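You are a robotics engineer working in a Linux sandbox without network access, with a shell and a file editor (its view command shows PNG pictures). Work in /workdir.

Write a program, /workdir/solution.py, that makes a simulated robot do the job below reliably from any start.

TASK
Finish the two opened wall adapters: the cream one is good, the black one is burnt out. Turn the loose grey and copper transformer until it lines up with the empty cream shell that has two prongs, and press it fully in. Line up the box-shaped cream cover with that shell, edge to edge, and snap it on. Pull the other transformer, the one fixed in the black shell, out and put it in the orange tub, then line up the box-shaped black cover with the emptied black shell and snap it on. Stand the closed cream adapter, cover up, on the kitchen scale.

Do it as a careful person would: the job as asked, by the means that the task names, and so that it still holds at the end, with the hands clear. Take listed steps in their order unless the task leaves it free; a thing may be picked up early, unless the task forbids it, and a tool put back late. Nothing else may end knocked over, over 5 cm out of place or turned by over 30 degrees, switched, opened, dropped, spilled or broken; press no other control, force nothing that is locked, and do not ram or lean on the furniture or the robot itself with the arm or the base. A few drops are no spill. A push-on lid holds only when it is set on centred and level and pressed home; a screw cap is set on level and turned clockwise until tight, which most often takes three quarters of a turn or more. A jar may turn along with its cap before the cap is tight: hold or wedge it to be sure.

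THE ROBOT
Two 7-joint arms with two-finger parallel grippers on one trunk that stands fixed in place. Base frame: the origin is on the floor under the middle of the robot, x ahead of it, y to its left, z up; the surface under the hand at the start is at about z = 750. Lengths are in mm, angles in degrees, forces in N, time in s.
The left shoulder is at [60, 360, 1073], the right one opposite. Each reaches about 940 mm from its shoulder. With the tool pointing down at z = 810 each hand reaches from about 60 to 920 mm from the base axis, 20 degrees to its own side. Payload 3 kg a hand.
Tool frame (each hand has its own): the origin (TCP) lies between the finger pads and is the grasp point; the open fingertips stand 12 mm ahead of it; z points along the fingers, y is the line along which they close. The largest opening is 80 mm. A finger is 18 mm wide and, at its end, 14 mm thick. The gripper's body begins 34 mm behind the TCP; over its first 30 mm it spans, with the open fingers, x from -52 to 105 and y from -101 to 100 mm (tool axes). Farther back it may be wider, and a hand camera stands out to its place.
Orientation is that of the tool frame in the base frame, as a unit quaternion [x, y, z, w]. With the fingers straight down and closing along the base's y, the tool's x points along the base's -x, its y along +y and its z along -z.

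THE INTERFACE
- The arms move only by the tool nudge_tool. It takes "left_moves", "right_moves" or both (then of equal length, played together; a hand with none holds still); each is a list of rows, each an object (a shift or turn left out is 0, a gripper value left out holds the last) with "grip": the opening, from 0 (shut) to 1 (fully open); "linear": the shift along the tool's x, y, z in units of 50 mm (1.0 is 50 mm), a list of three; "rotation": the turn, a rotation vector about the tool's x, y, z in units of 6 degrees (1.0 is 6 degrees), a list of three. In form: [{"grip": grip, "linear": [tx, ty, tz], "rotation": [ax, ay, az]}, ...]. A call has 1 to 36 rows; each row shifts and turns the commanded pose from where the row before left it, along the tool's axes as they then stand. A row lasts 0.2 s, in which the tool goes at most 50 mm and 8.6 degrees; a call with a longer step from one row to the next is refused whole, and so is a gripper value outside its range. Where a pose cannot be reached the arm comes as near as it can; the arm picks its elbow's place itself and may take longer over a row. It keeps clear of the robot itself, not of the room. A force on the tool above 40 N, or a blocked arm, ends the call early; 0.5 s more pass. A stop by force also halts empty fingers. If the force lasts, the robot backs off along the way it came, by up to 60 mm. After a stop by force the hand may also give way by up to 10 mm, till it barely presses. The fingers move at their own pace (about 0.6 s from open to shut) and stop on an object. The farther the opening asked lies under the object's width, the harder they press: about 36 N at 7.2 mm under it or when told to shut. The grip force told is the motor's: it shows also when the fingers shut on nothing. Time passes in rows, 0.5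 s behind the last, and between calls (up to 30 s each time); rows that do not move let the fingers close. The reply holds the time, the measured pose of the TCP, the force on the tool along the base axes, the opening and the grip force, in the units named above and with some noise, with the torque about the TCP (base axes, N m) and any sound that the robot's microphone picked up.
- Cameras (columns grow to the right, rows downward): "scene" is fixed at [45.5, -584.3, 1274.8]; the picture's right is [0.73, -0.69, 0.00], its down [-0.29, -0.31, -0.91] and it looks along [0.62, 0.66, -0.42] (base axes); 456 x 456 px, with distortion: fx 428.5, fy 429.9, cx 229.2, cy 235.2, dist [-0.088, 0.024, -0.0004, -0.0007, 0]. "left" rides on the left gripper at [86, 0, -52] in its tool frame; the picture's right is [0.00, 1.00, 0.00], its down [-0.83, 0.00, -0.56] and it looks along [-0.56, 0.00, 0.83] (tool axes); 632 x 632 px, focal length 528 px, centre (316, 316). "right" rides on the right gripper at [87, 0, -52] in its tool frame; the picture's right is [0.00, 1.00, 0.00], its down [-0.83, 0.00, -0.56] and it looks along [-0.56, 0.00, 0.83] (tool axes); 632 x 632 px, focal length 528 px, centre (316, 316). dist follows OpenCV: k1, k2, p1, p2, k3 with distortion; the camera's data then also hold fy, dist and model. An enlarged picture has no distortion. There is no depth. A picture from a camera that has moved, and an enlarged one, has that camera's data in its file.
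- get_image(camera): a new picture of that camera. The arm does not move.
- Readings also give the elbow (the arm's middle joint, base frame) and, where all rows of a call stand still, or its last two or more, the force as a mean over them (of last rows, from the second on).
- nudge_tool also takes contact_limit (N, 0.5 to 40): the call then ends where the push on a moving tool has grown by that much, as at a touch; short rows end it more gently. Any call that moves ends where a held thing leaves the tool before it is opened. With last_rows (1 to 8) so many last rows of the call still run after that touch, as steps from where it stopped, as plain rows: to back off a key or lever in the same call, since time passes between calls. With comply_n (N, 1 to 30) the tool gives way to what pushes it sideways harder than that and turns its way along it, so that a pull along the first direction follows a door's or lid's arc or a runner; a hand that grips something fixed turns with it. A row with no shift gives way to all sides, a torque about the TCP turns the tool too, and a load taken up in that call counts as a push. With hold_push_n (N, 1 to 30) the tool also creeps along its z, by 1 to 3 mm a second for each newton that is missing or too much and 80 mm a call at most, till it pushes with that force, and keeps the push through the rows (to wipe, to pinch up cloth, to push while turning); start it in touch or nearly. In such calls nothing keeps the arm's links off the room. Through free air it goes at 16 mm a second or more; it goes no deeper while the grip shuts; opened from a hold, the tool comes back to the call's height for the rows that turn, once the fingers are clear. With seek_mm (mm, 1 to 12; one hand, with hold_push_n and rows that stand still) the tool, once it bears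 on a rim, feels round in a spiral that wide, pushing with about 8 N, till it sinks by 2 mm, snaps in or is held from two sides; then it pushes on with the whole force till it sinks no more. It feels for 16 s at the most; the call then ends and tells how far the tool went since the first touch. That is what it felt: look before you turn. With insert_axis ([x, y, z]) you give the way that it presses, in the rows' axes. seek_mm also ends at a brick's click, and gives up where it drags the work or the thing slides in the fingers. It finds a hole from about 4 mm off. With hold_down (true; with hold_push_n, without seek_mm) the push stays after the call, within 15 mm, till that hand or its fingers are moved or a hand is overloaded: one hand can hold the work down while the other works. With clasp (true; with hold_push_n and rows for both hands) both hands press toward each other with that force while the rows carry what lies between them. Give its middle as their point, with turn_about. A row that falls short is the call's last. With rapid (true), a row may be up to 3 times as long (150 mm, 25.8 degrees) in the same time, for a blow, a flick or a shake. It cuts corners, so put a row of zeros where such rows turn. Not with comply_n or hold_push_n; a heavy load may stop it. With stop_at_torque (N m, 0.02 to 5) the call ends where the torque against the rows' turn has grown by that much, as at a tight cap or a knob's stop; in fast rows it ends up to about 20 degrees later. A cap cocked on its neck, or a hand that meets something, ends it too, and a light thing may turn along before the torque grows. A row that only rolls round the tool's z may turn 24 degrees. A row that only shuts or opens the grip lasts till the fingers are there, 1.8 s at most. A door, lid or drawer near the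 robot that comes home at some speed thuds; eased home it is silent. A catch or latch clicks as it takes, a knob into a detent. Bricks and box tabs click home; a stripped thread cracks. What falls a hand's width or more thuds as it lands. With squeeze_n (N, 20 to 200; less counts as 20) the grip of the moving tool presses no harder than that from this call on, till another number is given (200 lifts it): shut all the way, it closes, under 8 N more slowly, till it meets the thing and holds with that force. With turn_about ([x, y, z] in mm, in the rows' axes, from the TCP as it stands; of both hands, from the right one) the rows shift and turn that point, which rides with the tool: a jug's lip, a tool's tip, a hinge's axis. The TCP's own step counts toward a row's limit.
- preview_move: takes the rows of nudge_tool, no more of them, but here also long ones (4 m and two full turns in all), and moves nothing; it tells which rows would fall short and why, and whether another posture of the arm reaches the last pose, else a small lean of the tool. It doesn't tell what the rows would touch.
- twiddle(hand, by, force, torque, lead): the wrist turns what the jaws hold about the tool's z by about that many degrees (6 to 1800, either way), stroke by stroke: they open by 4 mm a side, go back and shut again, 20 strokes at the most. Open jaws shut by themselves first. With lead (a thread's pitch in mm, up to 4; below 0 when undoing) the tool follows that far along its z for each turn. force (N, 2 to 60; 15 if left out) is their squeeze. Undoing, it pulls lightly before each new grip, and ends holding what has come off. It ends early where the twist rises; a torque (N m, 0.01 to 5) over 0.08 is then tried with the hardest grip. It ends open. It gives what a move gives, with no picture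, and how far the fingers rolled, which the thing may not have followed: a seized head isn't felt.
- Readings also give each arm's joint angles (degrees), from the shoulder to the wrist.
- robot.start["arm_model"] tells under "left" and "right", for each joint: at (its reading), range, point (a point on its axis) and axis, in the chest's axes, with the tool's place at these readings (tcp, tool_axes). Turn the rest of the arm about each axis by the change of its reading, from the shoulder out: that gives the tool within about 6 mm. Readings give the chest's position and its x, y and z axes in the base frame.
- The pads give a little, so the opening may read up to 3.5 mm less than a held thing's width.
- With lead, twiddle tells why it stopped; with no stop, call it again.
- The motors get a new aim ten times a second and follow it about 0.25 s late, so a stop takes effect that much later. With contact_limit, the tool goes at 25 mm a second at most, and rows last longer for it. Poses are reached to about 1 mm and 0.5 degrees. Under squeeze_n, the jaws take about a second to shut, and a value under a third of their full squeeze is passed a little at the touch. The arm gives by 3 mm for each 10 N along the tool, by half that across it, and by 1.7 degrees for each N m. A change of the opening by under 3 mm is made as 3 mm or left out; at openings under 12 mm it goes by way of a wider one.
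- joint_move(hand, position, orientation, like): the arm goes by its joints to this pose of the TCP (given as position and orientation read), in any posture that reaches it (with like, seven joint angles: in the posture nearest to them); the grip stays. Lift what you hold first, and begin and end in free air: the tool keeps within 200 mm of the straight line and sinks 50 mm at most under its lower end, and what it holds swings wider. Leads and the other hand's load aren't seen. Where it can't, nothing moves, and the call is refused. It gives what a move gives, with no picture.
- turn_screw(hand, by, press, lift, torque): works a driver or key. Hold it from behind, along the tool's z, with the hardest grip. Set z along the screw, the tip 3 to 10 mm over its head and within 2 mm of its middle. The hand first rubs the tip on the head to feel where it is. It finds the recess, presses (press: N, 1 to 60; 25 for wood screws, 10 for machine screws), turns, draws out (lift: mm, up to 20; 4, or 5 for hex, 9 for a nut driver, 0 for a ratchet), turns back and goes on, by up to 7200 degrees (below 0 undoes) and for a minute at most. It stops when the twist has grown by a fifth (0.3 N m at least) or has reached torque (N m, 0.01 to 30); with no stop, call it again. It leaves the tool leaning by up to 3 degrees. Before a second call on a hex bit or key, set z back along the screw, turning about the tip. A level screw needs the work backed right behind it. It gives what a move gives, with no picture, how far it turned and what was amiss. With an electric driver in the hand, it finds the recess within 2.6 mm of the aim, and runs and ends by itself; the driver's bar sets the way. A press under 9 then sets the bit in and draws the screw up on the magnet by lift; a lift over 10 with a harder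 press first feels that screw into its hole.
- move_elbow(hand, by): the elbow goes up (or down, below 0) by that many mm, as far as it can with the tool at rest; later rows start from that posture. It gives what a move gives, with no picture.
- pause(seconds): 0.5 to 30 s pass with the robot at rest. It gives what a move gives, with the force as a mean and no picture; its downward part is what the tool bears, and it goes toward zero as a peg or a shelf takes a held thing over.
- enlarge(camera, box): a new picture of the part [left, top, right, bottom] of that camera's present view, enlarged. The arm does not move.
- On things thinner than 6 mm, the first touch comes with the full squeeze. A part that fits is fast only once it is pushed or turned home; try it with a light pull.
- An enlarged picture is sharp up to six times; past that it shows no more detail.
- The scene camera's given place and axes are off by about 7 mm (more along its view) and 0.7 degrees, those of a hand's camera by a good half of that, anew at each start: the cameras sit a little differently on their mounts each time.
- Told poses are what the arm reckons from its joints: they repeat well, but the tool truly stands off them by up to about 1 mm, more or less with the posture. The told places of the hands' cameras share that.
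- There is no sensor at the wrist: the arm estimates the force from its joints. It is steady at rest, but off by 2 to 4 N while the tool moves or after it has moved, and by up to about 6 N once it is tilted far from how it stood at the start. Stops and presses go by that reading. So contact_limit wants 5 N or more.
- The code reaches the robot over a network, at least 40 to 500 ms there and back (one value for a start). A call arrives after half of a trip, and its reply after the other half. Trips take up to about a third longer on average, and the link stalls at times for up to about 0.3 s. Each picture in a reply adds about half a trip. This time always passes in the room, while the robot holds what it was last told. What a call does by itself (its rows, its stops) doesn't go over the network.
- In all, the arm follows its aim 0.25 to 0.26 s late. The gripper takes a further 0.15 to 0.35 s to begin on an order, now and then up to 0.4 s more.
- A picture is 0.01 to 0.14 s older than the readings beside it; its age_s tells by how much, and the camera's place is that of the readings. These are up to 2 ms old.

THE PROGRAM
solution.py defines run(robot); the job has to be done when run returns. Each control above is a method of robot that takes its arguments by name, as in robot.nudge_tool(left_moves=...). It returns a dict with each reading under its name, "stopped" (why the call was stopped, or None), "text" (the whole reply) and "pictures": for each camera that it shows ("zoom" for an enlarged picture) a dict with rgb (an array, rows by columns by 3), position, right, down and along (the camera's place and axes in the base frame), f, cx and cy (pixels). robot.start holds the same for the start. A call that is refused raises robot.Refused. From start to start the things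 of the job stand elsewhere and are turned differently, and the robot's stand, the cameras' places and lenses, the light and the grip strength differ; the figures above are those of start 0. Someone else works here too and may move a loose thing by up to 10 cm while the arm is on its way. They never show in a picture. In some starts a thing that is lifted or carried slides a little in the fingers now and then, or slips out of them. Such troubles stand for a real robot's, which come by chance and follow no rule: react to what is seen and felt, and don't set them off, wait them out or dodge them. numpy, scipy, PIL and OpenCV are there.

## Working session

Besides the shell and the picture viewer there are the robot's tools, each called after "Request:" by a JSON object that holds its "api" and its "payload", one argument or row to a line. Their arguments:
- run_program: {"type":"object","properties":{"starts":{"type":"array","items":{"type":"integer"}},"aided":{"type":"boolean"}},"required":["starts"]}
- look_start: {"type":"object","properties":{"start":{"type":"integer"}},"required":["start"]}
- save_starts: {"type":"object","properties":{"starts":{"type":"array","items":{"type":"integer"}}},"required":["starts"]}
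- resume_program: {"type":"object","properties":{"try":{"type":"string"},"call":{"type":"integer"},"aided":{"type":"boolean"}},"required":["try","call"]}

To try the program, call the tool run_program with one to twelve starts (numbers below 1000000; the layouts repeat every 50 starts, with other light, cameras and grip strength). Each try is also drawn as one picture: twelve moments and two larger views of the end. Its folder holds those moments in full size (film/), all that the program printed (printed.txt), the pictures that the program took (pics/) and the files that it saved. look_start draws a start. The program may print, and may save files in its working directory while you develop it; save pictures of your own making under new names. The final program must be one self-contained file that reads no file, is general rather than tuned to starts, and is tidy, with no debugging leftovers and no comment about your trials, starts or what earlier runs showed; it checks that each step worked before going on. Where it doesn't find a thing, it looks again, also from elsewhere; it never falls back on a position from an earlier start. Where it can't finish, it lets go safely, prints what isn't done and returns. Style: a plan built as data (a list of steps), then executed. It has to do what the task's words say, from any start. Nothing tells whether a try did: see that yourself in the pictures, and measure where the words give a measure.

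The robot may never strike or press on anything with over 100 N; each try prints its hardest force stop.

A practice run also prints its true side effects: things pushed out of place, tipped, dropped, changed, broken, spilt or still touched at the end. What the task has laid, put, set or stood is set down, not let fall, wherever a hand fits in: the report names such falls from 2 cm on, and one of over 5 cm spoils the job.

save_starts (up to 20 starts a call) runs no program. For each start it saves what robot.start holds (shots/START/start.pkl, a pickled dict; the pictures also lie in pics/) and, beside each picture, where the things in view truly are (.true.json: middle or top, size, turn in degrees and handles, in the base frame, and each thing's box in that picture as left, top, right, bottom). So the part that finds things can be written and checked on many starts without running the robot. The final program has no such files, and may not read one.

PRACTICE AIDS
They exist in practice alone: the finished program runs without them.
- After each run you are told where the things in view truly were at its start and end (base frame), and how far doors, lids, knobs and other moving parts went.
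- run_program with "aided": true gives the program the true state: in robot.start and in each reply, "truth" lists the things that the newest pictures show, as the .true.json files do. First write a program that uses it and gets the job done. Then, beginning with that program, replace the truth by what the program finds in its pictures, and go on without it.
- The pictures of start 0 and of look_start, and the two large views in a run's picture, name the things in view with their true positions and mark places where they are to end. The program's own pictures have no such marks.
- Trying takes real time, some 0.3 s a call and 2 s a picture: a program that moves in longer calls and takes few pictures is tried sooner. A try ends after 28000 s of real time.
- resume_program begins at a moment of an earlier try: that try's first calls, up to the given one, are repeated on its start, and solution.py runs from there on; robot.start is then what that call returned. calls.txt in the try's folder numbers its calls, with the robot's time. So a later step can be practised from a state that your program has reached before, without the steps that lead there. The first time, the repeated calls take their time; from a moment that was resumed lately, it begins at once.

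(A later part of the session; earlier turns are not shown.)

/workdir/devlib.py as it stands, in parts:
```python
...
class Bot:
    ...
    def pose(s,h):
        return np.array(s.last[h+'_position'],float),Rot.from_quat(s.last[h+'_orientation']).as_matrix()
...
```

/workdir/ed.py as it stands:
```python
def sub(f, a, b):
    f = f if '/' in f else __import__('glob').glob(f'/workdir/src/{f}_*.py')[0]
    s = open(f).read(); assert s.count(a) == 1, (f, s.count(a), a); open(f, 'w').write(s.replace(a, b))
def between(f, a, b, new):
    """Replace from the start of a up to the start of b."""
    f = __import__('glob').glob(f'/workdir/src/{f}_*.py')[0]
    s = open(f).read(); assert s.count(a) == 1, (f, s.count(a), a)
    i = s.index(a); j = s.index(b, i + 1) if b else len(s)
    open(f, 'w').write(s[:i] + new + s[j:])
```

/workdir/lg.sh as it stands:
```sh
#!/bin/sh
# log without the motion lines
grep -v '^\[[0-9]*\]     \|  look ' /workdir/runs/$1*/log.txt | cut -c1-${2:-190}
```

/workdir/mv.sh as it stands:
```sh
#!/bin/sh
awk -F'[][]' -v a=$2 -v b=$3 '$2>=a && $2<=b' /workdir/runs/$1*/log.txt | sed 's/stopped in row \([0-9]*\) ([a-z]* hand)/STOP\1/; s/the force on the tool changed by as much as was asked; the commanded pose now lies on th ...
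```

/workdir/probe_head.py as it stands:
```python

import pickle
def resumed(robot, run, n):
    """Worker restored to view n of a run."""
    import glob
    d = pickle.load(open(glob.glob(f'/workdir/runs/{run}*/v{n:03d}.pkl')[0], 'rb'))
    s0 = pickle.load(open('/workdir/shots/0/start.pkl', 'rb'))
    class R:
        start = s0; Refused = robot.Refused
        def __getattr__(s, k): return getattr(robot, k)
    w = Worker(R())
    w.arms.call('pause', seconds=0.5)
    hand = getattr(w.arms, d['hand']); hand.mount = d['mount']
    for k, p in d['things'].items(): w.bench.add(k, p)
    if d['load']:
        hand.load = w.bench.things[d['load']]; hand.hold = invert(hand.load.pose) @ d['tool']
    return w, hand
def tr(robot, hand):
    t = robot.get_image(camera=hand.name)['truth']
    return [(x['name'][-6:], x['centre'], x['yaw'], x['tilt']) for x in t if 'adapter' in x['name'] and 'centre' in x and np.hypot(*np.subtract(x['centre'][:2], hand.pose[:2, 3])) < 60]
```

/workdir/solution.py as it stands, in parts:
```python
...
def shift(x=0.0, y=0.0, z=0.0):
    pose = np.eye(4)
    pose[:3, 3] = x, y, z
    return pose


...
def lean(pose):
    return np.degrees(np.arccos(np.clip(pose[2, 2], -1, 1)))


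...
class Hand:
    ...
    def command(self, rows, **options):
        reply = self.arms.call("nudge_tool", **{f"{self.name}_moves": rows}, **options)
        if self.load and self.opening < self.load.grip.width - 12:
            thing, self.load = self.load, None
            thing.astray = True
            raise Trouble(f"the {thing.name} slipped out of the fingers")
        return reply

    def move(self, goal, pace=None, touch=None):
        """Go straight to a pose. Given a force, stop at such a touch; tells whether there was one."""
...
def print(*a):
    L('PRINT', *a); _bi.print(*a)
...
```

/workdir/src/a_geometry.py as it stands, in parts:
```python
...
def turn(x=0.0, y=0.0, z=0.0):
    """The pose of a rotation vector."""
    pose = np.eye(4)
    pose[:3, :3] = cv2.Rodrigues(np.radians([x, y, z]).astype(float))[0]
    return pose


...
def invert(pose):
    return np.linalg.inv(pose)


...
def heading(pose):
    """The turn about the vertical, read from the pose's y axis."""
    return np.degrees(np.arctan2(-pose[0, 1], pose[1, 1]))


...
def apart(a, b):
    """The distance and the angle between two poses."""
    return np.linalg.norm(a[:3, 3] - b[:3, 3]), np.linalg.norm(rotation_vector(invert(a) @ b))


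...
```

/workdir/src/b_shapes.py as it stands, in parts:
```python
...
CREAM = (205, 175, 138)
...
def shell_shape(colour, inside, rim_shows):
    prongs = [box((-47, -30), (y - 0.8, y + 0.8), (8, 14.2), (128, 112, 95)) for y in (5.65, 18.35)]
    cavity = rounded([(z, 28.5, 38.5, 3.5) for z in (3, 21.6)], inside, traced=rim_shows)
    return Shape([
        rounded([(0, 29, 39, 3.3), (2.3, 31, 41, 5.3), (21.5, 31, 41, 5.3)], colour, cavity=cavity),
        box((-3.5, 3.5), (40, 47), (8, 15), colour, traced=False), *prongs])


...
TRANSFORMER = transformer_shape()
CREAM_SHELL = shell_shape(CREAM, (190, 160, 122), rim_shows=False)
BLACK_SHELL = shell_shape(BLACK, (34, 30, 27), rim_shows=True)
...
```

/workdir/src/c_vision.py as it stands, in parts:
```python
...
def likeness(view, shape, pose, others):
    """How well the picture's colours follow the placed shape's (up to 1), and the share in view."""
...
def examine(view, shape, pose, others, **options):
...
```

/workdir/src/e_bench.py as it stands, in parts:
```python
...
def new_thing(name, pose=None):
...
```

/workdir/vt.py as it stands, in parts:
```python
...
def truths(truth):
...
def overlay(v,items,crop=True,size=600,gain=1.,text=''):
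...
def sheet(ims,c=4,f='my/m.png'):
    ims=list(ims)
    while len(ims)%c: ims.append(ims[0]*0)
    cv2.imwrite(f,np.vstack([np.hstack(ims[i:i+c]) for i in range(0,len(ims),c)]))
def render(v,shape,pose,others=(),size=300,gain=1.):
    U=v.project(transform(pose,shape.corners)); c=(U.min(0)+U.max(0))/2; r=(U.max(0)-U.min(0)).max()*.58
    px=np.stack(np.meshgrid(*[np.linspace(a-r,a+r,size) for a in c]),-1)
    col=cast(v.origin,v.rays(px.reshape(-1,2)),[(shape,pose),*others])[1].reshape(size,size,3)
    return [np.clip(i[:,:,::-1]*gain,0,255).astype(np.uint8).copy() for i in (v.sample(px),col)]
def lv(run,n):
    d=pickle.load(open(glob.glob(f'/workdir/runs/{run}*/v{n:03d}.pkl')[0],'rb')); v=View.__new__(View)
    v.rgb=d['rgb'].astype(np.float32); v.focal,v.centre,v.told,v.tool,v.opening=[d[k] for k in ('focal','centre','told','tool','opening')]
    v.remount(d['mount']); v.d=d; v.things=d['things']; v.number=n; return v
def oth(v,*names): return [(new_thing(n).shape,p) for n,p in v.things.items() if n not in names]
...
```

```bash
cd /workdir && ./lg.sh 021_start3 150 | sed -n '8,200p'; ./lg.sh 021_start5 150 | sed -n '8,200p'
```

```text
[33]   REC v015 cream cover True (572.8 -313.8 750.0 y-90.1 l0.0) moved 3.7 0.4 ERR(-6.2 2.8 0.0 y-0.1) tilt0 0.96/1.0 0.69/1.0 0.0s
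[43]   CAL 5 [-1.7 -1.2  3.8] [ 0.72 -0.36  0.48] (569.6 -319.7 750.0 y-90.8 l0.0) misfit 0.44
[43] STEP press the loose transformer into the cream shell t 86.4 cpu 28
[46]   REC v021 loose transformer True (431.8 -114.6 750.0 y-154.5 l0.0) moved 7.0 0.6 ERR(0.2 0.4 0.0 y-0.5) tilt0 0.87/0.9 0.75/0.9 0.1s
[53]   LOAD v022 loose transformer change [-0.4 -0.2  0.2] [ 0.3 -0.  -0.9] ERR(-0.2 0.1 -0.0 y-0.9) tilt1 0.74/0.9 0.74/0.9 0.58/0.7 0.47/0.9 0.57/0.
[53]   REC v022 cream shell False (702.5 -275.6 750.0 y-177.1 l0.0) moved 0.0 0.0 ERR(10.4 3.9 0.0 y179.9) tilt0 0.41/0.8 0.54/0.9 0.86/0.9 0.80/0.8 0
[55]   REC v023 cream shell True (692.8 -279.4 750.0 y2.4 l0.0) moved 10.5 179.5 ERR(0.5 0.6 0.0 y-0.6) tilt0 0.45/0.5 0.88/0.5 0.1s
[57]   LOAD v024 loose transformer change [-1.3  2.4  0.8] [ 0.3  0.  -1. ] ERR(-1.7 2.2 0.3 y-1.6) tilt1 0.72/0.9 0.57/0.9 0.56/0.8 0.42/0.9 0.59/0.9
[57]   REC v024 cream shell True (691.8 -279.3 750.0 y2.2 l0.0) moved 1.0 0.2 ERR(-0.4 0.8 0.0 y-0.8) tilt0 0.93/0.8 0.82/0.8 0.1s
[60]   LOAD v025 loose transformer change [ 0.3 -0.2  0. ] [-0.1  0.  -0.4] ERR(-1.9 2.1 0.6 y-2.3) tilt2 0.74/0.9 0.73/0.9 0.64/0.8 0.41/0.9 0.73/0.9
[67]   REC v026 loose transformer True (693.6 -280.6 753.0 y4.1 l0.0) moved 2.1 1.8 ERR(-0.1 0.2 -1.0 y-0.9) tilt0 0.78/0.9 0.60/0.9 0.1s
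[72] PRINT Trouble (press the loose transformer into the cream shell): the right hand did not get where it was sent (stopped in row 1 (right hand): th
[76]   REC v027 loose transformer True (694.5 -279.2 753.0 y4.0 l0.0) moved 1.7 0.1 ERR(-0.0 1.6 -1.0 y-1.0) tilt0 0.78/0.9 0.62/0.9 0.1s
[83]   LOAD v028 loose transformer change [-0.2  0.4  1.1] [-0.6 -0.  -0.1] ERR(-0.7 1.7 0.1 y-0.5) tilt3 0.76/0.8 0.77/0.8 0.57/0.8 0.54/0.9 0.53/0.9
[83]   REC v028 cream shell True (690.9 -280.1 750.0 y2.1 l0.0) moved 1.2 0.1 ERR(-1.4 0.1 0.0 y-0.9) tilt0 0.87/0.8 0.76/0.7 0.1s
[86]   LOAD v029 loose transformer change [0.1 0.1 0. ] [ 0.2 -0.   0.2] ERR(-0.9 1.5 0.0 y0.5) tilt2 0.73/0.8 0.74/0.8 0.61/0.8 0.54/0.9 0.49/0.9 0.5
[93]   REC v030 loose transformer True (692.5 -278.5 753.0 y1.1 l0.0) moved 2.2 1.0 ERR(-0.7 2.4 -1.0 y-0.9) tilt0 0.81/0.9 0.61/0.9 0.1s
[106]   REC v031 open cream adapter True (693.7 -280.1 750.0 y2.3 l0.0) moved 2.8 0.1 ERR(0.3 -0.1 0.0 y-0.7) tilt0 0.89/0.9 0.72/0.9 0.1s
[106] STEP snap the cream cover on t 169.2 cpu 33
[109]   REC v032 cream cover True (569.7 -319.5 750.0 y-90.8 l0.0) moved 0.2 0.0 ERR(-0.5 -0.3 0.0 y-0.8) tilt0 0.94/1.0 0.76/1.0 0.1s
[116]   LOAD v033 cream cover change [ 0.3  0.5 -5. ] [-0.6 -0.  -0.8] ERR(-0.0 0.5 0.0 y-1.4) tilt0 0.67/0.7 0.81/0.8 0.50/0.8 0.71/0.5 0.81/0.8 0.30
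[116]   REC v033 open cream adapter True (692.1 -280.1 750.0 y2.3 l0.0) moved 1.6 0.1 ERR(-1.3 0.1 0.0 y-0.7) tilt0 0.80/0.7 0.68/0.7 0.1s
[118]   LOAD v034 cream cover change [-0.2  0.1  0.4] [-0.1  0.  -0.1] ERR(0.5 0.7 -0.2 y-0.9) tilt1 0.81/0.8 0.81/0.8 0.33/0.8 0.51/0.8 0.60/0.9 0.52
[125]   REC v035 cream cover True (692.5 -279.1 772.0 y2.8 l0.0) moved 1.1 0.5 ERR(-0.5 0.9 -1.0 y-1.2) tilt0 0.82/1.0 0.67/1.0 0.50/0.6 0.51/0.6 0.24
[140]   REC v036 cream adapter True (693.3 -279.9 750.0 y2.7 l0.0) moved 1.3 0.4 ERR(1.0 0.1 0.0 y-0.3) tilt0 0.96/0.9 0.73/0.9 0.1s
[140] STEP pull the transformer out of the black shell t 210.4 cpu 36
[143]   REC v037 open black adapter True (552.0 67.5 750.0 y-91.2 l0.0) moved 0.1 0.9 ERR(2.5 1.5 0.0 y-1.2) tilt0 0.83/0.9 0.74/0.9 0.1s
[146]   REC v038 open black adapter True (552.1 68.6 750.0 y-91.3 l0.0) moved 1.1 0.2 ERR(1.4 1.6 0.0 y-1.3) tilt0 0.85/0.9 0.71/0.9 0.1s
[153]   LOAD v039 open black adapter change [-0.1 -0.2  1. ] [ 0.5  0.  -2. ] ERR(0.5 1.6 0.7 y-3.0) tilt1 0.73/0.9 0.73/0.8 0.52/0.6 0.49/0.9 0.62/0.
[160]   REC v040 open black adapter True (552.7 65.6 750.0 y-53.3 l0.0) moved 2.1 1.7 ERR(2.0 0.8 0.0 y-1.3) tilt0 0.81/0.9 0.68/0.9 0.1s
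[164]   REC v041 open black adapter True (551.1 67.7 750.0 y-52.6 l0.0) moved 2.7 0.7 ERR(-0.6 0.8 0.0 y-0.6) tilt0 0.66/0.9 0.59/0.9 0.28/0.9 0.28/0.
[171]   REC v042 open black adapter True (552.1 64.6 750.0 y-53.2 l0.0) moved 3.3 0.6 ERR(2.5 -0.3 0.0 y-1.2) tilt0 0.68/0.9 0.56/0.9 0.49/0.9 0.39/0.
[194]   LOAD v043 burnt transformer change [-0.  0. -0.] [-0.  0. -0.] ERR(-1.7 0.8 -0.9 y-0.0) tilt0 0.40/0.7 0.38/0.6 0.32/0.7 0.39/0.6 0.45/0.8 0.4
[194] PRINT Trouble (pull the transformer out of the black shell): the burnt transformer does not sit properly in the fingers.
[196]   LOAD v044 burnt transformer change [ 1.1 -6.1 10.5] [-12.   -0.1  -1.1] ERR(0.2 -5.0 9.7 y-1.0) tilt1 0.40/0.7 0.44/0.6 0.65/0.6 0.44/0.6 0.37
[198]   LOAD v045 burnt transformer change [-0.1  0.4  1. ] [-0.5 -0.  -0.1] ERR(-0.5 -2.5 8.3 y-1.2) tilt12 0.62/0.6 0.60/0.7 0.56/0.7 0.51/0.5 0.59/
[203]   LOAD v046 burnt transformer change [-0.1 -0.3  0.4] [-0.6  0.  -0.3] ERR(-0.4 -1.8 9.0 y-1.3) tilt10 0.60/0.6 0.65/0.6 0.59/0.7 0.54/0.6 0.60/
[208]   LOAD v047 burnt transformer change [ 0.1 -0.6  0.4] [-0.6 -0.  -0.1] ERR(0.3 -1.9 9.2 y-1.2) tilt10 0.60/0.6 0.62/0.6 0.54/0.7 0.53/0.5 0.62/0
[211] PRINT Trouble (pull the transformer out of the black shell): the burnt transformer does not come to rest at the right height.
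[213]   LOAD v048 burnt transformer change [-0.1  0.5 -3.3] [0.1 0.  0.1] ERR(0.2 -1.6 6.2 y-1.5) tilt10 0.61/0.7 0.60/0.7 0.54/0.8 0.54/0.6 0.66/0.7 
[218]   LOAD v049 burnt transformer change [-0.3  1.8 -0.1] [1.8 0.  0.1] ERR(-0.2 -0.2 4.9 y-0.9) tilt10 0.68/0.7 0.62/0.7 0.47/0.8 0.56/0.6 0.61/0.7
[223]   LOAD v050 burnt transformer change [ 0.3 -0.3 -1.1] [ 1.1 -0.  -0.1] ERR(-0.4 -0.5 4.6 y-1.4) tilt8 0.60/0.6 0.60/0.7 0.58/0.7 0.57/0.6 0.64/0
[226] PRINT Trouble (pull the transformer out of the black shell): the burnt transformer does not come to rest at the right height.
[228]   LOAD v051 burnt transformer change [-0.1 -0.2  0.8] [-0.9  0.   0.1] ERR(-0.3 -0.8 6.2 y-0.9) tilt6 0.64/0.7 0.60/0.7 0.60/0.7 0.56/0.6 0.62/0
[234]   LOAD v052 burnt transformer change [ 0.1 -0.8 -0.7] [-0.7  0.  -0.1] ERR(0.3 -0.0 4.7 y-1.1) tilt3 0.63/0.7 0.62/0.7 0.62/0.7 0.56/0.6 0.67/0.
[241]   LOAD v053 burnt transformer change [ 0.2 -0.3  0.4] [-1.1 -0.   0. ] ERR(-0.4 -0.8 4.7 y-1.1) tilt2 0.64/0.7 0.57/0.7 0.61/0.7 0.57/0.6 0.60/0
[246] PRINT Trouble (pull the transformer out of the black shell): the burnt transformer does not come to rest at the right height.
[250] PRINT Not done: pull the transformer out of the black shell; put that transformer in the orange tub; snap the black cover on; stand the black ad
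[33]   REC v015 cream cover True (619.4 -269.8 750.0 y-89.7 l0.0) moved 1.9 0.1 ERR(-0.2 -0.6 0.0 y0.3) tilt0 0.96/1.0 0.68/1.0 0.1s
[43]   CAL 5 [-0.2  1.9  1.5] [ 0.2  -0.27  0.4 ] (620.7 -271.1 750.0 y-90.2 l0.0) misfit 0.27
[43] STEP press the loose transformer into the cream shell t 106.3 cpu 29
[46]   REC v021 loose transformer True (732.6 -235.1 750.0 y-165.1 l0.0) moved 2.5 0.5 ERR(-0.3 1.2 0.0 y-0.1) tilt0 0.90/0.9 0.74/0.9 0.1s
[53]   LOAD v022 loose transformer change [-0.4 -1.5  0.1] [-0.4 -0.  -0.2] ERR(-1.0 -1.8 -1.3 y-0.3) tilt3 0.75/0.9 0.74/0.9 0.55/0.8 0.50/0.9 0.73/0
[53]   REC v022 cream shell True (525.1 -165.7 750.0 y54.9 l0.0) moved 3.7 0.8 ERR(0.3 -1.2 0.0 y-0.1) tilt0 0.91/0.8 0.75/0.8 0.1s
[55]   LOAD v023 loose transformer change [-0.6 -0.2  0.2] [-0. -0. -0.] ERR(-0.9 -1.1 -0.6 y-0.1) tilt3 0.71/0.9 0.74/0.9 0.52/0.8 0.51/0.9 0.71/0.9 
[62]   REC v024 loose transformer True (526.8 -163.7 753.0 y54.9 l0.0) moved 2.6 0.1 ERR(0.4 -1.5 -1.0 y-0.1) tilt0 0.82/0.9 0.60/0.9 0.1s
[75]   REC v025 open cream adapter True (526.0 -163.7 750.0 y55.6 l0.0) moved 2.1 0.6 ERR(-0.5 -0.5 0.0 y-0.4) tilt0 0.89/0.9 0.73/0.9 0.1s
[75] STEP snap the cream cover on t 158.3 cpu 31
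[78]   REC v026 cream cover True (620.4 -270.8 750.0 y-90.2 l0.0) moved 0.4 0.0 ERR(0.8 0.4 0.0 y-0.2) tilt0 0.94/1.0 0.70/1.0 0.1s
[85]   LOAD v027 cream cover change [ 0.6 -0.7 -0.1] [-0.3  0.  -0.1] ERR(-0.6 -0.3 -0.4 y-0.3) tilt0 0.75/0.8 0.74/0.8 0.15/0.7 0.29/0.7 0.44/0.8 0.4
[85]   REC v027 open cream adapter True (526.1 -164.0 750.0 y55.8 l0.0) moved 0.3 0.2 ERR(-0.7 -0.7 0.0 y-0.2) tilt0 0.81/0.8 0.64/0.7 0.1s
[87]   LOAD v028 cream cover change [-0.3  0.  -0.6] [-0.  -0.   0.2] ERR(-0.8 -0.9 -0.2 y0.3) tilt0 0.80/0.8 0.81/0.8 0.25/0.8 0.58/0.8 0.62/0.8 0.54
[94]   REC v029 cream cover True (525.7 -163.6 772.0 y56.1 l0.0) moved 0.5 0.3 ERR(-0.6 -0.1 -1.0 y0.1) tilt0 0.89/1.0 0.69/1.0 0.20/1.0 0.20/1.0 0.28
[107]   REC v030 cream adapter True (525.5 -163.8 750.0 y56.0 l0.0) moved 0.6 0.2 ERR(-0.3 -1.0 0.0 y0.0) tilt0 0.95/0.9 0.72/0.9 0.1s
[107] STEP pull the transformer out of the black shell t 209.2 cpu 34
[110]   REC v031 open black adapter True (598.6 120.2 750.0 y-90.4 l0.0) moved 7.3 0.6 ERR(-0.2 -1.9 0.0 y-0.4) tilt0 0.79/0.9 0.71/0.9 0.1s
[113]   REC v032 open black adapter True (599.1 120.3 750.0 y-90.5 l0.0) moved 0.6 0.0 ERR(-0.3 -1.4 0.0 y-0.5) tilt0 0.78/0.9 0.67/0.9 0.1s
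[120]   LOAD v033 open black adapter change [-0.9  0.1  0.9] [-0.4  0.   0.3] ERR(-1.6 -0.8 0.8 y-0.0) tilt1 0.76/0.9
[127]   REC v034 open black adapter True (599.0 120.2 750.0 y-55.5 l0.0) moved 0.5 0.5 ERR(-1.1 -0.7 0.0 y-0.5) tilt0 0.75/0.9 0.65/0.9 0.75/0.9 0.65/
[131]   REC v035 open black adapter True (601.8 119.3 750.0 y-54.9 l0.0) moved 2.9 0.6 ERR(1.2 1.0 0.0 y0.1) tilt0 0.64/0.9 0.58/0.9 0.28/0.9 0.25/0.9
[138]   REC v036 open black adapter True (599.1 119.6 750.0 y-55.6 l0.0) moved 2.8 0.6 ERR(-0.6 -1.1 0.0 y-0.6) tilt0 0.64/0.9 0.55/0.9 0.51/0.9 0.64/
[155]   LOAD v037 burnt transformer change [-0.6  5.   5.5] [13.9  0.1 -1.5] ERR(1.2 7.5 6.1 y-1.3) tilt4 0.54/0.8 0.55/0.8 0.48/0.9 0.50/0.7 0.44/0.8
[155] PRINT Trouble (pull the transformer out of the black shell): there is no room to set the burnt transformer down.
[155] PRINT Trouble (pull the transformer out of the black shell): there is no room to set the burnt transformer down.
[155] PRINT Trouble (pull the transformer out of the black shell): there is no room to set the burnt transformer down.
[155] PRINT Trouble (pull the transformer out of the black shell): there is no room to set the burnt transformer down.
[159] PRINT Not done: pull the transformer out of the black shell; put that transformer in the orange tub; snap the black cover on; stand the black ad
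```

```bash
cd /workdir && cat src/[a-g]_*.py probe_head.py > solution.py; cat >> solution.py <<'EOF'
def run(robot):
    w, hand = resumed(robot, '021_start1', 24)
    top = hand.pose.copy()
    def rep(tag): print('  ', tag, (hand.pose[:3, 3] - p0).round(1), 'F', (hand.force - f0).round(1), 'lean %.1f' % lean(hand.pose), w.arms.sounds)
    def rows(v, n=1): return [{'linear': (hand.pose[:3, :3].T @ np.array(v, float) / 50 / n).tolist()}] * n
    for mode in ['still', 'plain', 'ff', 'hold', 'plain']:
        hand.move(shift(z=8) @ top); hand.command([{}] * 3); f0 = hand.force
        hand.move(shift(z=-8) @ top, pace=1.5, touch=6); p0 = hand.pose[:3, 3].copy()
        print(mode, p0, tr(robot, hand))
        if mode == 'still':
            hand.command(rows((0, 0, -5), 3)); rep('down5')
            for k in range(2): hand.command([{}] * 10); rep('wait')
            for k in range(3): hand.command(rows((-.7, -.28, 0))); rep('back')
        if mode == 'plain':
            for k in range(3): hand.command(rows((0, 0, -3.5), 2)); rep('down')
            for k in range(4): hand.command(rows((-.7, -.28, 0))); rep('back')
        if mode == 'ff':
            for k in range(3): hand.command(rows((-1.0, -.4, -3.5), 2)); rep('down')
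        if mode == 'hold':
            for f in (10, 20, 28): hand.command([{}] * 10, hold_push_n=f); rep('hold %d' % f)
        hand.move(shift(z=20) @ hand.pose, pace=5)
    print(tr(robot, hand))
EOF
```

```text
(no output)
```

Request:
{"api": "resume_program", "payload": {
  "try": "021_start1",
  "call": 66,
  "aided": true
}}

```text
start 1: the program ran to its end; ended at 214 s after 53 calls; force stops 0; side effects: none; picture: runs/022_start1/film.png
truly, at the start (base frame, mm): adapter transformer middle [461.0, -262.0, 769.0], turned 6.0 degrees; cream adapter shell top [660.0, -116.0, 753.0], turned 17.0 degrees; wall adapter middle [650.0, -112.0, 761.0], turned 17.0 degrees; adapter transformer middle [608.0, 73.0, 772.0], turned -90.0 degrees; copper tub middle [830.0, 310.0, 782.0], turned -88.0 degrees; wall adapter middle [607.0, 78.0, 761.0], turned -90.0 degrees; kitchen scale pan top [838.0, 100.0, 768.0], turned -90.0 degrees; adapter cover middle [600.0, 220.0, 765.0], turned -90.0 degrees; adapter cover middle [620.0, -320.0, 765.0], turned -90.0 degrees; kitchen scale tare button middle [734.0, 45.0, 769.0], slid to -0.0 (shut 0.0, open 2.0); bundled power cord middle [768.0, -102.0, 763.0], turned -90.0 degrees; kitchen scale middle [820.0, 100.0, 759.0], turned -90.0 degrees; small copper coil middle [870.0, 340.0, 760.0], turned -90.0 degrees; boards tub middle [834.0, 500.0, 782.0], turned -92.0 degrees
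truly, at the end (base frame, mm): adapter transformer middle [659.0, -109.0, 773.0], turned 17.0 degrees; cream adapter shell top [658.0, -116.0, 753.0], turned 17.0 degrees; wall adapter middle [649.0, -112.0, 761.0], turned 17.0 degrees; adapter transformer middle [608.0, 73.0, 772.0], turned -90.0 degrees; copper tub middle [830.0, 310.0, 782.0], turned -88.0 degrees; wall adapter middle [607.0, 78.0, 761.0], turned -90.0 degrees; kitchen scale pan top [838.0, 100.0, 768.0], turned -90.0 degrees; bundled power cord middle [768.0, -102.0, 763.0], turned -90.0 degrees; kitchen scale tare button middle [734.0, 45.0, 769.0], slid to -0.0 (shut 0.0, open 2.0); adapter cover middle [620.0, -320.0, 765.0], turned -90.0 degrees; power lead middle [864.0, -51.0, 767.0]; cord strain relief middle [919.0, -47.0, 818.0], turned -81.0 degrees; kitchen scale middle [820.0, 100.0, 759.0], turned -90.0 degrees; gold cable connector middle [873.0, -322.0, 756.0], turned -167.0 degrees; inner power wire middle [956.0, -50.0, 820.0]; antenna cable end middle [910.0, -305.0, 761.0]
truly, parts that move: kitchen scale tare button slides from 0 (shut) to 2 (open) mm: -0 at the start, -0 to -0 on the way, -0 at the end
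still [ 662.2 -114.3  804.5] [('former', [656.0, -110.0, 773.0], 17.0, 0), ('dapter', [648.0, -112.0, 761.0], 17.0, 0)]
   down5 [0.  0.1 0. ] F [-1.2 -2.2  8.4] lean 179.9 
   wait [0.2 0.3 0. ] F [-0.9 -2.   8.8] lean 179.9 
   wait [0.3 0.3 0. ] F [-0.5 -1.3  8.5] lean 179.8 
   back [0.3 0.4 0. ] F [-0.4 -1.6  8.3] lean 179.8 
   back [0.1 0.2 0. ] F [0.7 0.1 8. ] lean 179.6 
   back [-1.  -0.4  0. ] F [ 2.  -0.6  6.7] lean 179.6 
plain [ 662.5 -114.3  804.6] [('former', [657.0, -110.0, 773.0], 17.0, 0), ('dapter', [648.0, -112.0, 761.0], 17.0, 0)]
   down [ 0.1  0.  -0.1] F [-0.9  1.1  6.2] lean 179.9 
   down [ 0.3  0.1 -0.2] F [-1.4 -1.2 13.5] lean 179.8 
   down [ 0.9  0.4 -0.2] F [-3.9 -0.5 19. ] lean 179.9 
   back [ 1.2  0.4 -0.2] F [-1.8  0.1 18.6] lean 179.7 
   back [ 1.1  0.4 -0.2] F [ 0.7  1.  18.2] lean 179.6 
   back [ 0.8  0.2 -0.2] F [ 2.7  1.6 16.6] lean 179.4 
   back [ 0.4  0.1 -0.2] F [ 3.   1.6 16.9] lean 179.4 
ff [ 662.5 -114.7  804.7] [('former', [657.0, -110.0, 773.0], 17.0, 0), ('dapter', [648.0, -112.0, 761.0], 17.0, 0)]
   down [-0.2  0.  -0.1] F [ 0.5 -0.3  4.9] lean 179.8 
   down [-0.3 -0.1 -0.2] F [-0.4  0.9 11.6] lean 179.7 
   down [-0.5 -0.3 -0.2] F [-0.2  0.6 16.9] lean 179.5 
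hold [ 662.  -114.6  804.7] [('former', [657.0, -110.0, 773.0], 17.0, 0), ('dapter', [648.0, -112.0, 761.0], 17.0, 0)]
   hold 10 [ 0.4  0.4 -0.1] F [-1.5  0.   8.8] lean 179.8 
   hold 20 [ 1.4  1.  -0.4] F [-3.7 -1.3 19.4] lean 179.7 
   hold 28 [ 2.6  1.4 -0.6] F [-5.4 -0.7 28.3] lean 179.6 
plain [ 662.  -114.7  804.8] [('former', [659.0, -109.0, 773.0], 17.0, 0), ('dapter', [649.0, -112.0, 761.0], 17.0, 0)]
   down [ 0.2  0.1 -0.1] F [-1.5 -1.7  6.2] lean 180.0 
   down [ 0.3  0.1 -0.2] F [-2.4 -2.7 13.5] lean 179.9 
   down [ 0.4  0.2 -0.2] F [-5.2 -3.6 19.2] lean 179.9 
   back [ 0.3  0.3 -0.2] F [-2.5 -3.  18.9] lean 179.7 
   back [ 0.3  0.2 -0.2] F [-2.7 -1.  17.8] lean 179.6 
   back [ 0.2  0.2 -0.2] F [-0.7 -0.5 16.7] lean 179.6 
   back [ 0.   0.  -0.2] F [ 2.1  0.8 15.7] lean 179.4 
[('former', [659.0, -109.0, 773.0], 17.0, 0), ('dapter', [649.0, -112.0, 761.0], 17.0, 0)]
```

```bash
cd /workdir && cat >> vt.py <<'EOF'

def tt(run,ns,r=80):
    for n in ns:
        v=lv(run,n); c=v.tool[:2,3]
        print(n,v.tool[:3,3].round(1),[(x['name'][-7:],x.get('centre',x.get('top')),x['yaw'],x.get('tilt')) for x in v.d['truth'] if 'adapter' in x['name'] and np.hypot(*np.subtract(x.get('centre',x.get('top'))[:2],c))<r])
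EOF
python - <<'EOF'
from vt import *
tt('021_start1',range(22,38))
tt('021_start2',range(26,30))
tt('021_start3',range(24,32))
tt('021_start5',range(22,26))
EOF
./mv.sh 021_start1 53 62
```

```text
22 [660.7 -93.4 853.7] [('sformer', [656.0, -87.0, 833.0], 17.0, 1), ('r shell', [660.0, -116.0, 753.0], 17.0, None), ('adapter', [650.0, -112.0, 761.0], 17.0, 0)]
23 [ 661.5 -116.5  829.3] [('sformer', [656.0, -110.0, 809.0], 17.0, 1), ('r shell', [660.0, -116.0, 753.0], 17.0, None), ('adapter', [650.0, -112.0, 761.0], 17.0, 0)]
24 [ 661.8 -117.4  858.6] [('sformer', [656.0, -110.0, 773.0], 17.0, 0), ('r shell', [658.0, -116.0, 753.0], 17.0, None), ('adapter', [648.0, -112.0, 761.0], 17.0, 0)]
25 [ 662.2 -114.6  857.6] [('sformer', [659.0, -110.0, 773.0], 17.0, 0), ('r shell', [658.0, -116.0, 753.0], 17.0, None), ('adapter', [649.0, -112.0, 761.0], 17.0, 0)]
26 [654.3 -94.2 852.9] [('sformer', [650.0, -89.0, 833.0], 17.0, 3), ('r shell', [660.0, -115.0, 753.0], 17.0, None), ('adapter', [650.0, -111.0, 761.0], 17.0, 0)]
27 [ 661.6 -114.3  831.6] [('sformer', [657.0, -109.0, 811.0], 16.0, 3), ('r shell', [660.0, -115.0, 753.0], 17.0, None), ('adapter', [650.0, -111.0, 761.0], 17.0, 0)]
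28 [ 661.  -116.2  859.2] [('sformer', [658.0, -109.0, 773.0], 17.0, 0), ('r shell', [660.0, -115.0, 753.0], 17.0, None), ('adapter', [650.0, -111.0, 761.0], 17.0, 0)]
29 [ 663.2 -113.6  857.6] [('sformer', [660.0, -107.0, 773.0], 17.0, 0), ('r shell', [660.0, -115.0, 753.0], 17.0, None), ('adapter', [651.0, -111.0, 761.0], 17.0, 0)]
30 [654.9 -93.5 853.6] [('sformer', [650.0, -88.0, 833.0], 17.0, 2), ('r shell', [661.0, -115.0, 753.0], 17.0, None), ('adapter', [651.0, -111.0, 761.0], 17.0, 0)]
31 [ 661.9 -114.7  831.2] [('sformer', [657.0, -109.0, 810.0], 16.0, 2), ('r shell', [661.0, -115.0, 753.0], 17.0, None), ('adapter', [651.0, -111.0, 761.0], 17.0, 0)]
32 [ 660.7 -114.   859.1] [('sformer', [658.0, -108.0, 773.0], 17.0, 0), ('r shell', [659.0, -115.0, 753.0], 17.0, None), ('adapter', [650.0, -111.0, 761.0], 17.0, 0)]
33 [659.3 -96.7 855.1] [('sformer', [658.0, -108.0, 773.0], 17.0, 0), ('r shell', [659.0, -115.0, 753.0], 17.0, None), ('adapter', [650.0, -111.0, 761.0], 17.0, 0)]
34 [654.4 -94.2 847.9] [('sformer', [650.0, -89.0, 828.0], 17.0, 3), ('r shell', [659.0, -115.0, 753.0], 17.0, None), ('adapter', [650.0, -111.0, 761.0], 17.0, 0)]
35 [ 660.7 -114.   829.2] [('sformer', [656.0, -108.0, 809.0], 16.0, 3), ('r shell', [659.0, -115.0, 753.0], 17.0, None), ('adapter', [650.0, -111.0, 761.0], 17.0, 0)]
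36 [655.9 -97.8 855.7] [('sformer', [655.0, -108.0, 773.0], 15.0, 0), ('r shell', [661.0, -115.0, 753.0], 17.0, None), ('adapter', [651.0, -111.0, 761.0], 17.0, 0)]
37 [ 652.8  -93.8 1041.3] [('sformer', [656.0, -108.0, 773.0], 15.0, 0), ('r shell', [661.0, -115.0, 753.0], 17.0, None), ('adapter', [651.0, -111.0, 761.0], 17.0, 0)]
26 [ 729.6 -354.9  853.2] [('sformer', [733.0, -363.0, 834.0], -178.0, 2), ('r shell', [723.0, -378.0, 753.0], -178.0, None), ('adapter', [731.0, -384.0, 761.0], -178.0, 0)]
27 [ 722.9 -377.1  830. ] [('sformer', [726.0, -385.0, 810.0], -177.0, 2), ('r shell', [723.0, -378.0, 753.0], -178.0, None), ('adapter', [731.0, -384.0, 761.0], -178.0, 0)]
28 [ 722.4 -376.3  858. ] [('sformer', [726.0, -385.0, 773.0], -177.0, 0), ('r shell', [722.0, -378.0, 753.0], -177.0, None), ('adapter', [731.0, -384.0, 761.0], -177.0, 0)]
29 [ 722.5 -358.9  854.7] [('sformer', [726.0, -385.0, 772.0], -177.0, 0), ('r shell', [723.0, -378.0, 753.0], -177.0, None), ('adapter', [731.0, -384.0, 761.0], -177.0, 0)]
24 [ 694.2 -300.4  851.5] [('sformer', [691.0, -293.0, 832.0], 3.0, 1), ('r shell', [692.0, -280.0, 753.0], 3.0, None), ('adapter', [684.0, -274.0, 761.0], 3.0, 0)]
25 [ 693.8 -281.   828.8] [('sformer', [691.0, -274.0, 809.0], 4.0, 2), ('r shell', [692.0, -280.0, 753.0], 3.0, None), ('adapter', [684.0, -274.0, 761.0], 3.0, 0)]
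26 [ 692.8 -279.9  858. ] [('sformer', [690.0, -273.0, 773.0], 5.0, 0), ('r shell', [692.0, -280.0, 753.0], 3.0, None), ('adapter', [684.0, -274.0, 761.0], 3.0, 0)]
27 [ 695.2 -297.2  855.5] [('sformer', [691.0, -273.0, 773.0], 5.0, 0), ('r shell', [692.0, -280.0, 753.0], 3.0, None), ('adapter', [684.0, -274.0, 761.0], 3.0, 0)]
28 [ 692.1 -258.7  859.1] [('sformer', [689.0, -252.0, 839.0], 3.0, 3), ('r shell', [692.0, -280.0, 753.0], 3.0, None), ('adapter', [684.0, -274.0, 761.0], 3.0, 0)]
29 [ 692.1 -281.5  830. ] [('sformer', [689.0, -274.0, 810.0], 2.0, 2), ('r shell', [692.0, -280.0, 753.0], 3.0, None), ('adapter', [684.0, -274.0, 761.0], 3.0, 0)]
30 [ 693.2 -298.1  856.3] [('sformer', [690.0, -273.0, 773.0], 2.0, 0), ('r shell', [693.0, -280.0, 753.0], 3.0, None), ('adapter', [684.0, -274.0, 761.0], 3.0, 0)]
31 [ 688.8 -258.6 1040.9] [('sformer', [690.0, -273.0, 773.0], 2.0, 0), ('r shell', [693.0, -280.0, 753.0], 3.0, None), ('adapter', [685.0, -274.0, 761.0], 3.0, 0)]
22 [ 541.9 -175.6  853.7] [('sformer', [534.0, -172.0, 834.0], 56.0, 3), ('r shell', [524.0, -165.0, 753.0], 55.0, None), ('adapter', [514.0, -168.0, 761.0], 55.0, 0)]
23 [ 523.7 -165.5  831.1] [('sformer', [516.0, -163.0, 811.0], 55.0, 3), ('r shell', [524.0, -165.0, 753.0], 55.0, None), ('adapter', [514.0, -168.0, 761.0], 55.0, 0)]
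24 [ 523.8 -165.2  858.3] [('sformer', [517.0, -161.0, 773.0], 55.0, 0), ('r shell', [525.0, -163.0, 753.0], 56.0, None), ('adapter', [515.0, -166.0, 761.0], 56.0, 0)]
25 [ 546.8 -168.8 1042. ] [('sformer', [518.0, -161.0, 773.0], 55.0, 0), ('r shell', [525.0, -163.0, 753.0], 56.0, None), ('adapter', [516.0, -166.0, 761.0], 56.0, 0)]
[53]   look right v022
[53]   LOAD v022 loose transformer change [-0.4  0.8  0.4] [-0.1  0.   0.3] ERR(-0.1 1.3 0.6 y-0.1) tilt1 0.82/0.8
[53]   REC v022 cream shell True (660.8 -115.3 750.0 y16.9 l0.0) moved 7.1 0.1 ERR(1.4 0.2 0.0 y-0.1) tilt0 0.91/0.9 0.82/0.8 0.0s
[54]     r 2  (661.5 -116.5 829.3 y106.7 l0.6) F [-0.4, 0.7, -0.8] w 43.8 j7 -82.2 
[55]   look right v023
[55]   LOAD v023 loose transformer change [-0.3 -0.4 -0.3] [-0.2  0.  -0. ] ERR(0.4 0.9 -0.1 y0.0) tilt1 0.84/0.8
[56]     r 1  (662.9 -117.2 830.1 y106.6 l0.8) F [-0.5, -0.1, -1.3] w 43.8 j7 -82.3 
[57]     r 2 7 (664.5 -117.6 799.7 y106.6 l0.8) F [-0.9, -0.1, -0.2] w 43.8 j7 -82.1 
[58]     r 1 7 (660.8 -116.1 796.6 y106.7 l0.8) F [-0.4, 0.7, -1.4] w 43.8 j7 -81.8 
[59]     r 8 6 (661.1 -116.5 793.7 y106.7 l0.6) F [0.1, -0.3, -1.4] w 43.8 j7 -81.7 ["STOP5: touch"]
[60]     r 1  (661.3 -116.4 793.8 y106.7 l0.6) F [0.3, -0.2, 1.1] w 57.7 j7 -81.7 
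[61]     r 4  (661.8 -117.4 858.6 y106.7 l0.6) F [-0.5, 0.6, -0.1] w 57.7 j7 -82.1 
[62]   look right v024
[62]   REC v024 loose transformer True (661.6 -114.9 753.0 y16.9 l0.0) moved 0.9 0.0 ERR(1.0 1.6 -1.0 y-0.1) tilt0 0.77/0.9 0.58/0.9 0.1s
```

```bash
cd /workdir && cat > t11.py <<'EOF'
from vt import *
ims=[]
for run,n,name in [('021_start2',28,'loose transformer'),('021_start2',29,'loose transformer'),('021_start2',30,'loose transformer'),('021_start3',22,'cream shell'),('021_start3',43,'burnt transformer'),('021_start5',35,'open black adapter'),('021_start5',36,'open black adapter'),('021_start5',27,'cream cover')]:
    v=lv(run,n); t=new_thing(name); o=oth(v,name); p=v.things[name]
    if n==22: p=shift(692,-280,750)@turn(z=3)
    m=examine(v,t.shape,p,o)
    print(n,name,round(m.score,2),round(m.visible,2),(invert(p)@m.pose)[:3,3].round(1),likeness(v,t.shape,m.pose,o))
    ims+=render(v,t.shape,m.pose,o,size=320,gain=1.3)+[overlay(v,[(t.shape,m.pose,o)],size=320,gain=1.3)]
sheet(ims,6)
EOF
python t11.py; grep 'v022' runs/021_start3/log.txt
```

```text
28 loose transformer 0.77 0.93 [ 0.6 -1.3  0. ] (np.float32(0.699168), np.float64(0.9250000000000002))
29 loose transformer 0.58 0.9 [0.1 0.7 0. ] (np.float32(0.6198845), np.float64(0.9009999999999999))
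30 loose transformer 0.47 0.85 [2.3 1.1 0. ] (np.float32(0.38739693), np.float64(0.846))
22 cream shell 0.88 0.88 [-0.7  0.2  0. ] (np.float32(0.87359375), np.float64(0.8783333333333333))
43 burnt transformer 0.83 0.67 [ 3.8 -1.1  0. ] (np.float32(0.8368061), np.float64(0.6726666666666665))
35 open black adapter 0.64 0.94 [2.3 1.7 0. ] (np.float32(0.7899233), np.float64(0.9410000000000002))
36 open black adapter 0.64 0.88 [-1.8 -2.2  0. ] (np.float32(0.7668895), np.float64(0.8846666666666667))
27 cream cover 0.77 0.75 [ 0.6 -0.6  0. ] (np.float32(0.6007168), np.float64(0.7506666666666667))
[53]   look right v022
[53]   LOAD v022 loose transformer change [-0.4 -0.2  0.2] [ 0.3 -0.  -0.9] ERR(-0.2 0.1 -0.0 y-0.9) tilt1 0.74/0.9 0.74/0.9 0.58/0.7 0.47/0.9 0.57/0.9 0.62/0.8 0.48/0.9 0.68/0.8 0.59/0.8 0.47/0.9 0.54/0.9 0.56/0.8
[53]   REC v022 cream shell False (702.5 -275.6 750.0 y-177.1 l0.0) moved 0.0 0.0 ERR(10.4 3.9 0.0 y179.9) tilt0 0.41/0.8 0.54/0.9 0.86/0.9 0.80/0.8 0.41/0.5 0.33/0.5 0.38/0.6 0.41/0.7 0.4s
```

View /workdir/my/m.png

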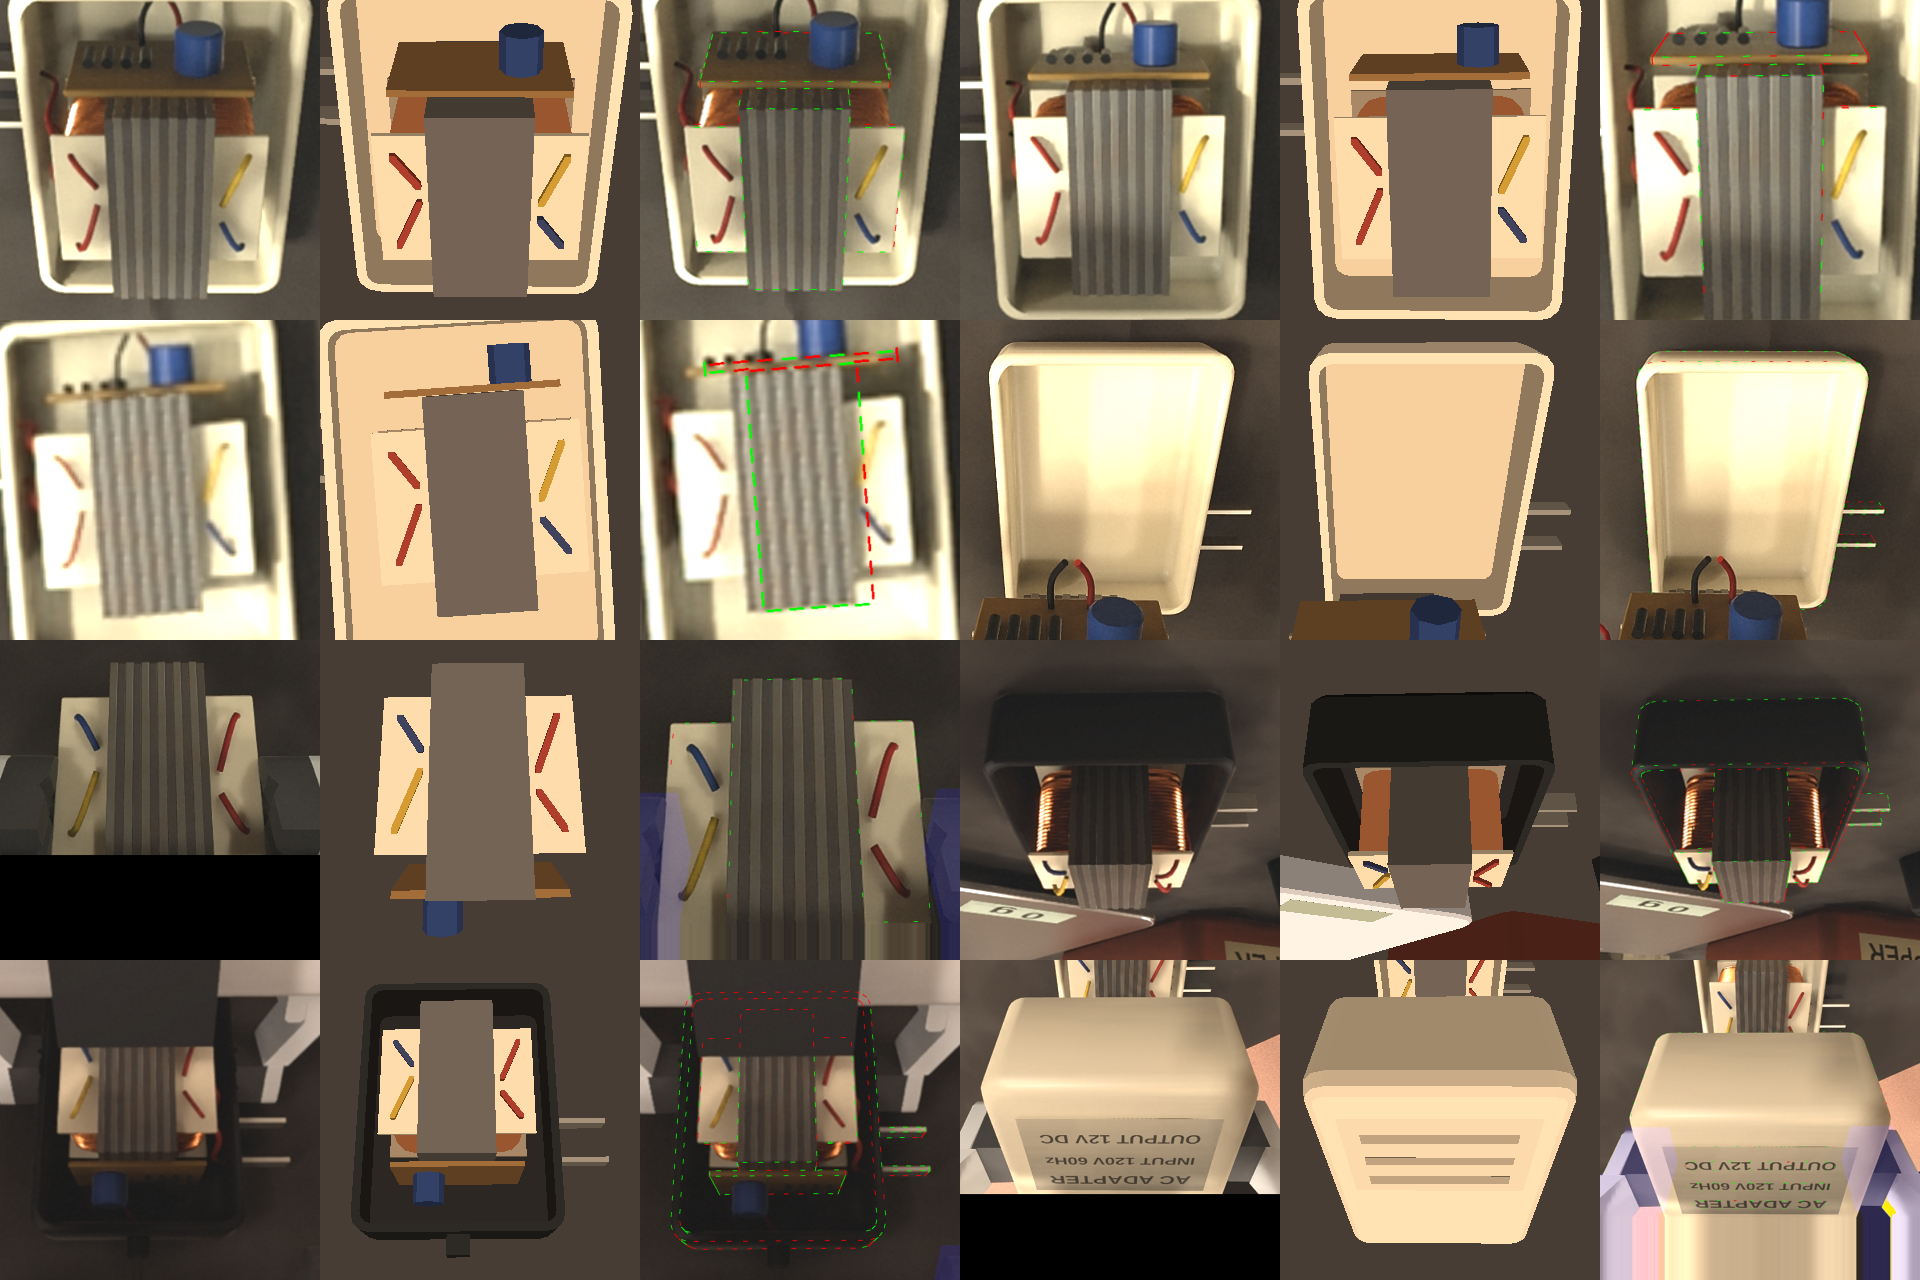

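```bash
cd /workdir && python - <<'EOF'
from ed import *
sub('b', "shell_shape(CREAM, (190, 160, 122)", "shell_shape(CREAM, (150, 128, 100)")
EOF
cat > t12.py <<'EOF'
from vt import *
T,C='loose transformer','cream cover'
for run,n,name in [('016',29,T),('021_start1',24,T),('021_start1',25,T),('021_start1',28,T),('021_start1',29,T),('021_start1',32,T),('021_start1',36,T),('021_start2',28,T),('021_start2',29,T),('021_start2',30,T),('021_start3',26,T),('021_start3',30,T),('021_start5',24,T),('016',34,C),('021_start1',41,C),('021_start3',35,C),('021_start5',29,C)]:
    v=lv(run,n); t=new_thing(name); bn='cream shell' if name==T else 'open cream adapter'; b=new_thing(bn)
    m=examine(v,t.shape,v.things[name],oth(v,name)); v.things[name]=m.pose
    k=examine(v,b.shape,v.things[bn],oth(v,bn),ranges=(3.,3.,3.))
    e=invert(k.pose)@m.pose
    tr=truths(v.d['truth']); near=lambda key:min([p for q,p in tr if q==key],key=lambda p:apart(p,m.pose)[0])
    S=[x for x in v.d['truth'] if x['name']=='cream adapter shell']; S=shift(*S[0]['top'])@turn(z=S[0]['yaw']) if S else near('S')
    te=invert(S)@near('T' if name==T else 'C')
    print(run,n,'%.2f %.2f/%.2f'%(m.score,k.score,k.visible),e[:2,3].round(1),round(heading(e),1),'true',te[:2,3].round(1),round(heading(te)), 'base moved',(invert(v.things[bn])@k.pose)[:2,3].round(1))
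EOF
python t12.py
```

```text
016 29 0.83 0.89/0.45 [-0.2 -0.5] -0.1 true [0.1 0. ] -1 base moved [ 0.2 -1.2]
021_start1 24 0.80 0.88/0.47 [ 2.9 -0.9] -0.1 true [ 2.8 -1.7] 0 base moved [-2.  1.]
021_start1 25 0.80 0.86/0.47 [ 5.2 -1.1] -0.1 true [ 5.7 -2.6] 0 base moved [-1.5  1. ]
021_start1 28 0.76 0.86/0.48 [ 2.4 -0. ] 0.9 true [ 2.8 -1.7] 0 base moved [-0.1  0.3]
021_start1 29 0.80 0.86/0.49 [4.6 0.5] 0.8 true [ 5.3 -0.3] 0 base moved [0.4 0.2]
021_start1 32 0.78 0.85/0.48 [4.  0.6] 0.1 true [ 4.1 -1. ] 0 base moved [-1.5  0.2]
021_start1 36 0.77 0.87/0.48 [-0.5  0.7] -1.3 true [-1.   0.3] -2 base moved [ 1.5 -0.6]
021_start2 28 0.75 0.78/0.45 [ 0.2 -0.9] 0.3 true [-0.6 -0.8] 0 base moved [ 0.4 -0.5]
021_start2 29 0.65 0.79/0.45 [ 0.1 -0.2] 0.1 true [ 0.4 -0.9] 0 base moved [ 0.4 -0.4]
021_start2 30 0.59 0.87/0.53 [0.2 0.2] 0.3 true [ 0.4 -0.9] 0 base moved [-0.6 -0.6]
021_start3 26 0.80 0.90/0.45 [ 1.9 -1. ] 1.9 true [ 1.6 -0.8] 2 base moved [-0.2 -0.3]
021_start3 30 0.84 0.77/0.51 [0.5 1.6] -1.2 true [ 0.2 -0.9] -1 base moved [ 1.1 -0.2]
021_start5 24 0.85 0.86/0.45 [ 0.4 -0.5] -0.5 true [ 0.  -0.3] -1 base moved [2.2 0.3]
016 34 0.87 0.93/0.09 [-0.4  0.9] -0.2 true [-0.  0.] -1 base moved [0.  0.2]
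021_start1 41 0.84 0.82/0.04 [-0.1  0.9] 0.5 true [0. 0.] 0 base moved [-0.2  0.4]
021_start3 35 0.82 0.76/0.11 [0.3 0.9] 0.6 true [ 0. -0.] 1 base moved [0.1 0.1]
021_start5 29 0.89 0.91/0.10 [0.2 0.7] 0.2 true [ 0.6 -0.8] 0 base moved [-0.1 -0.2]
```

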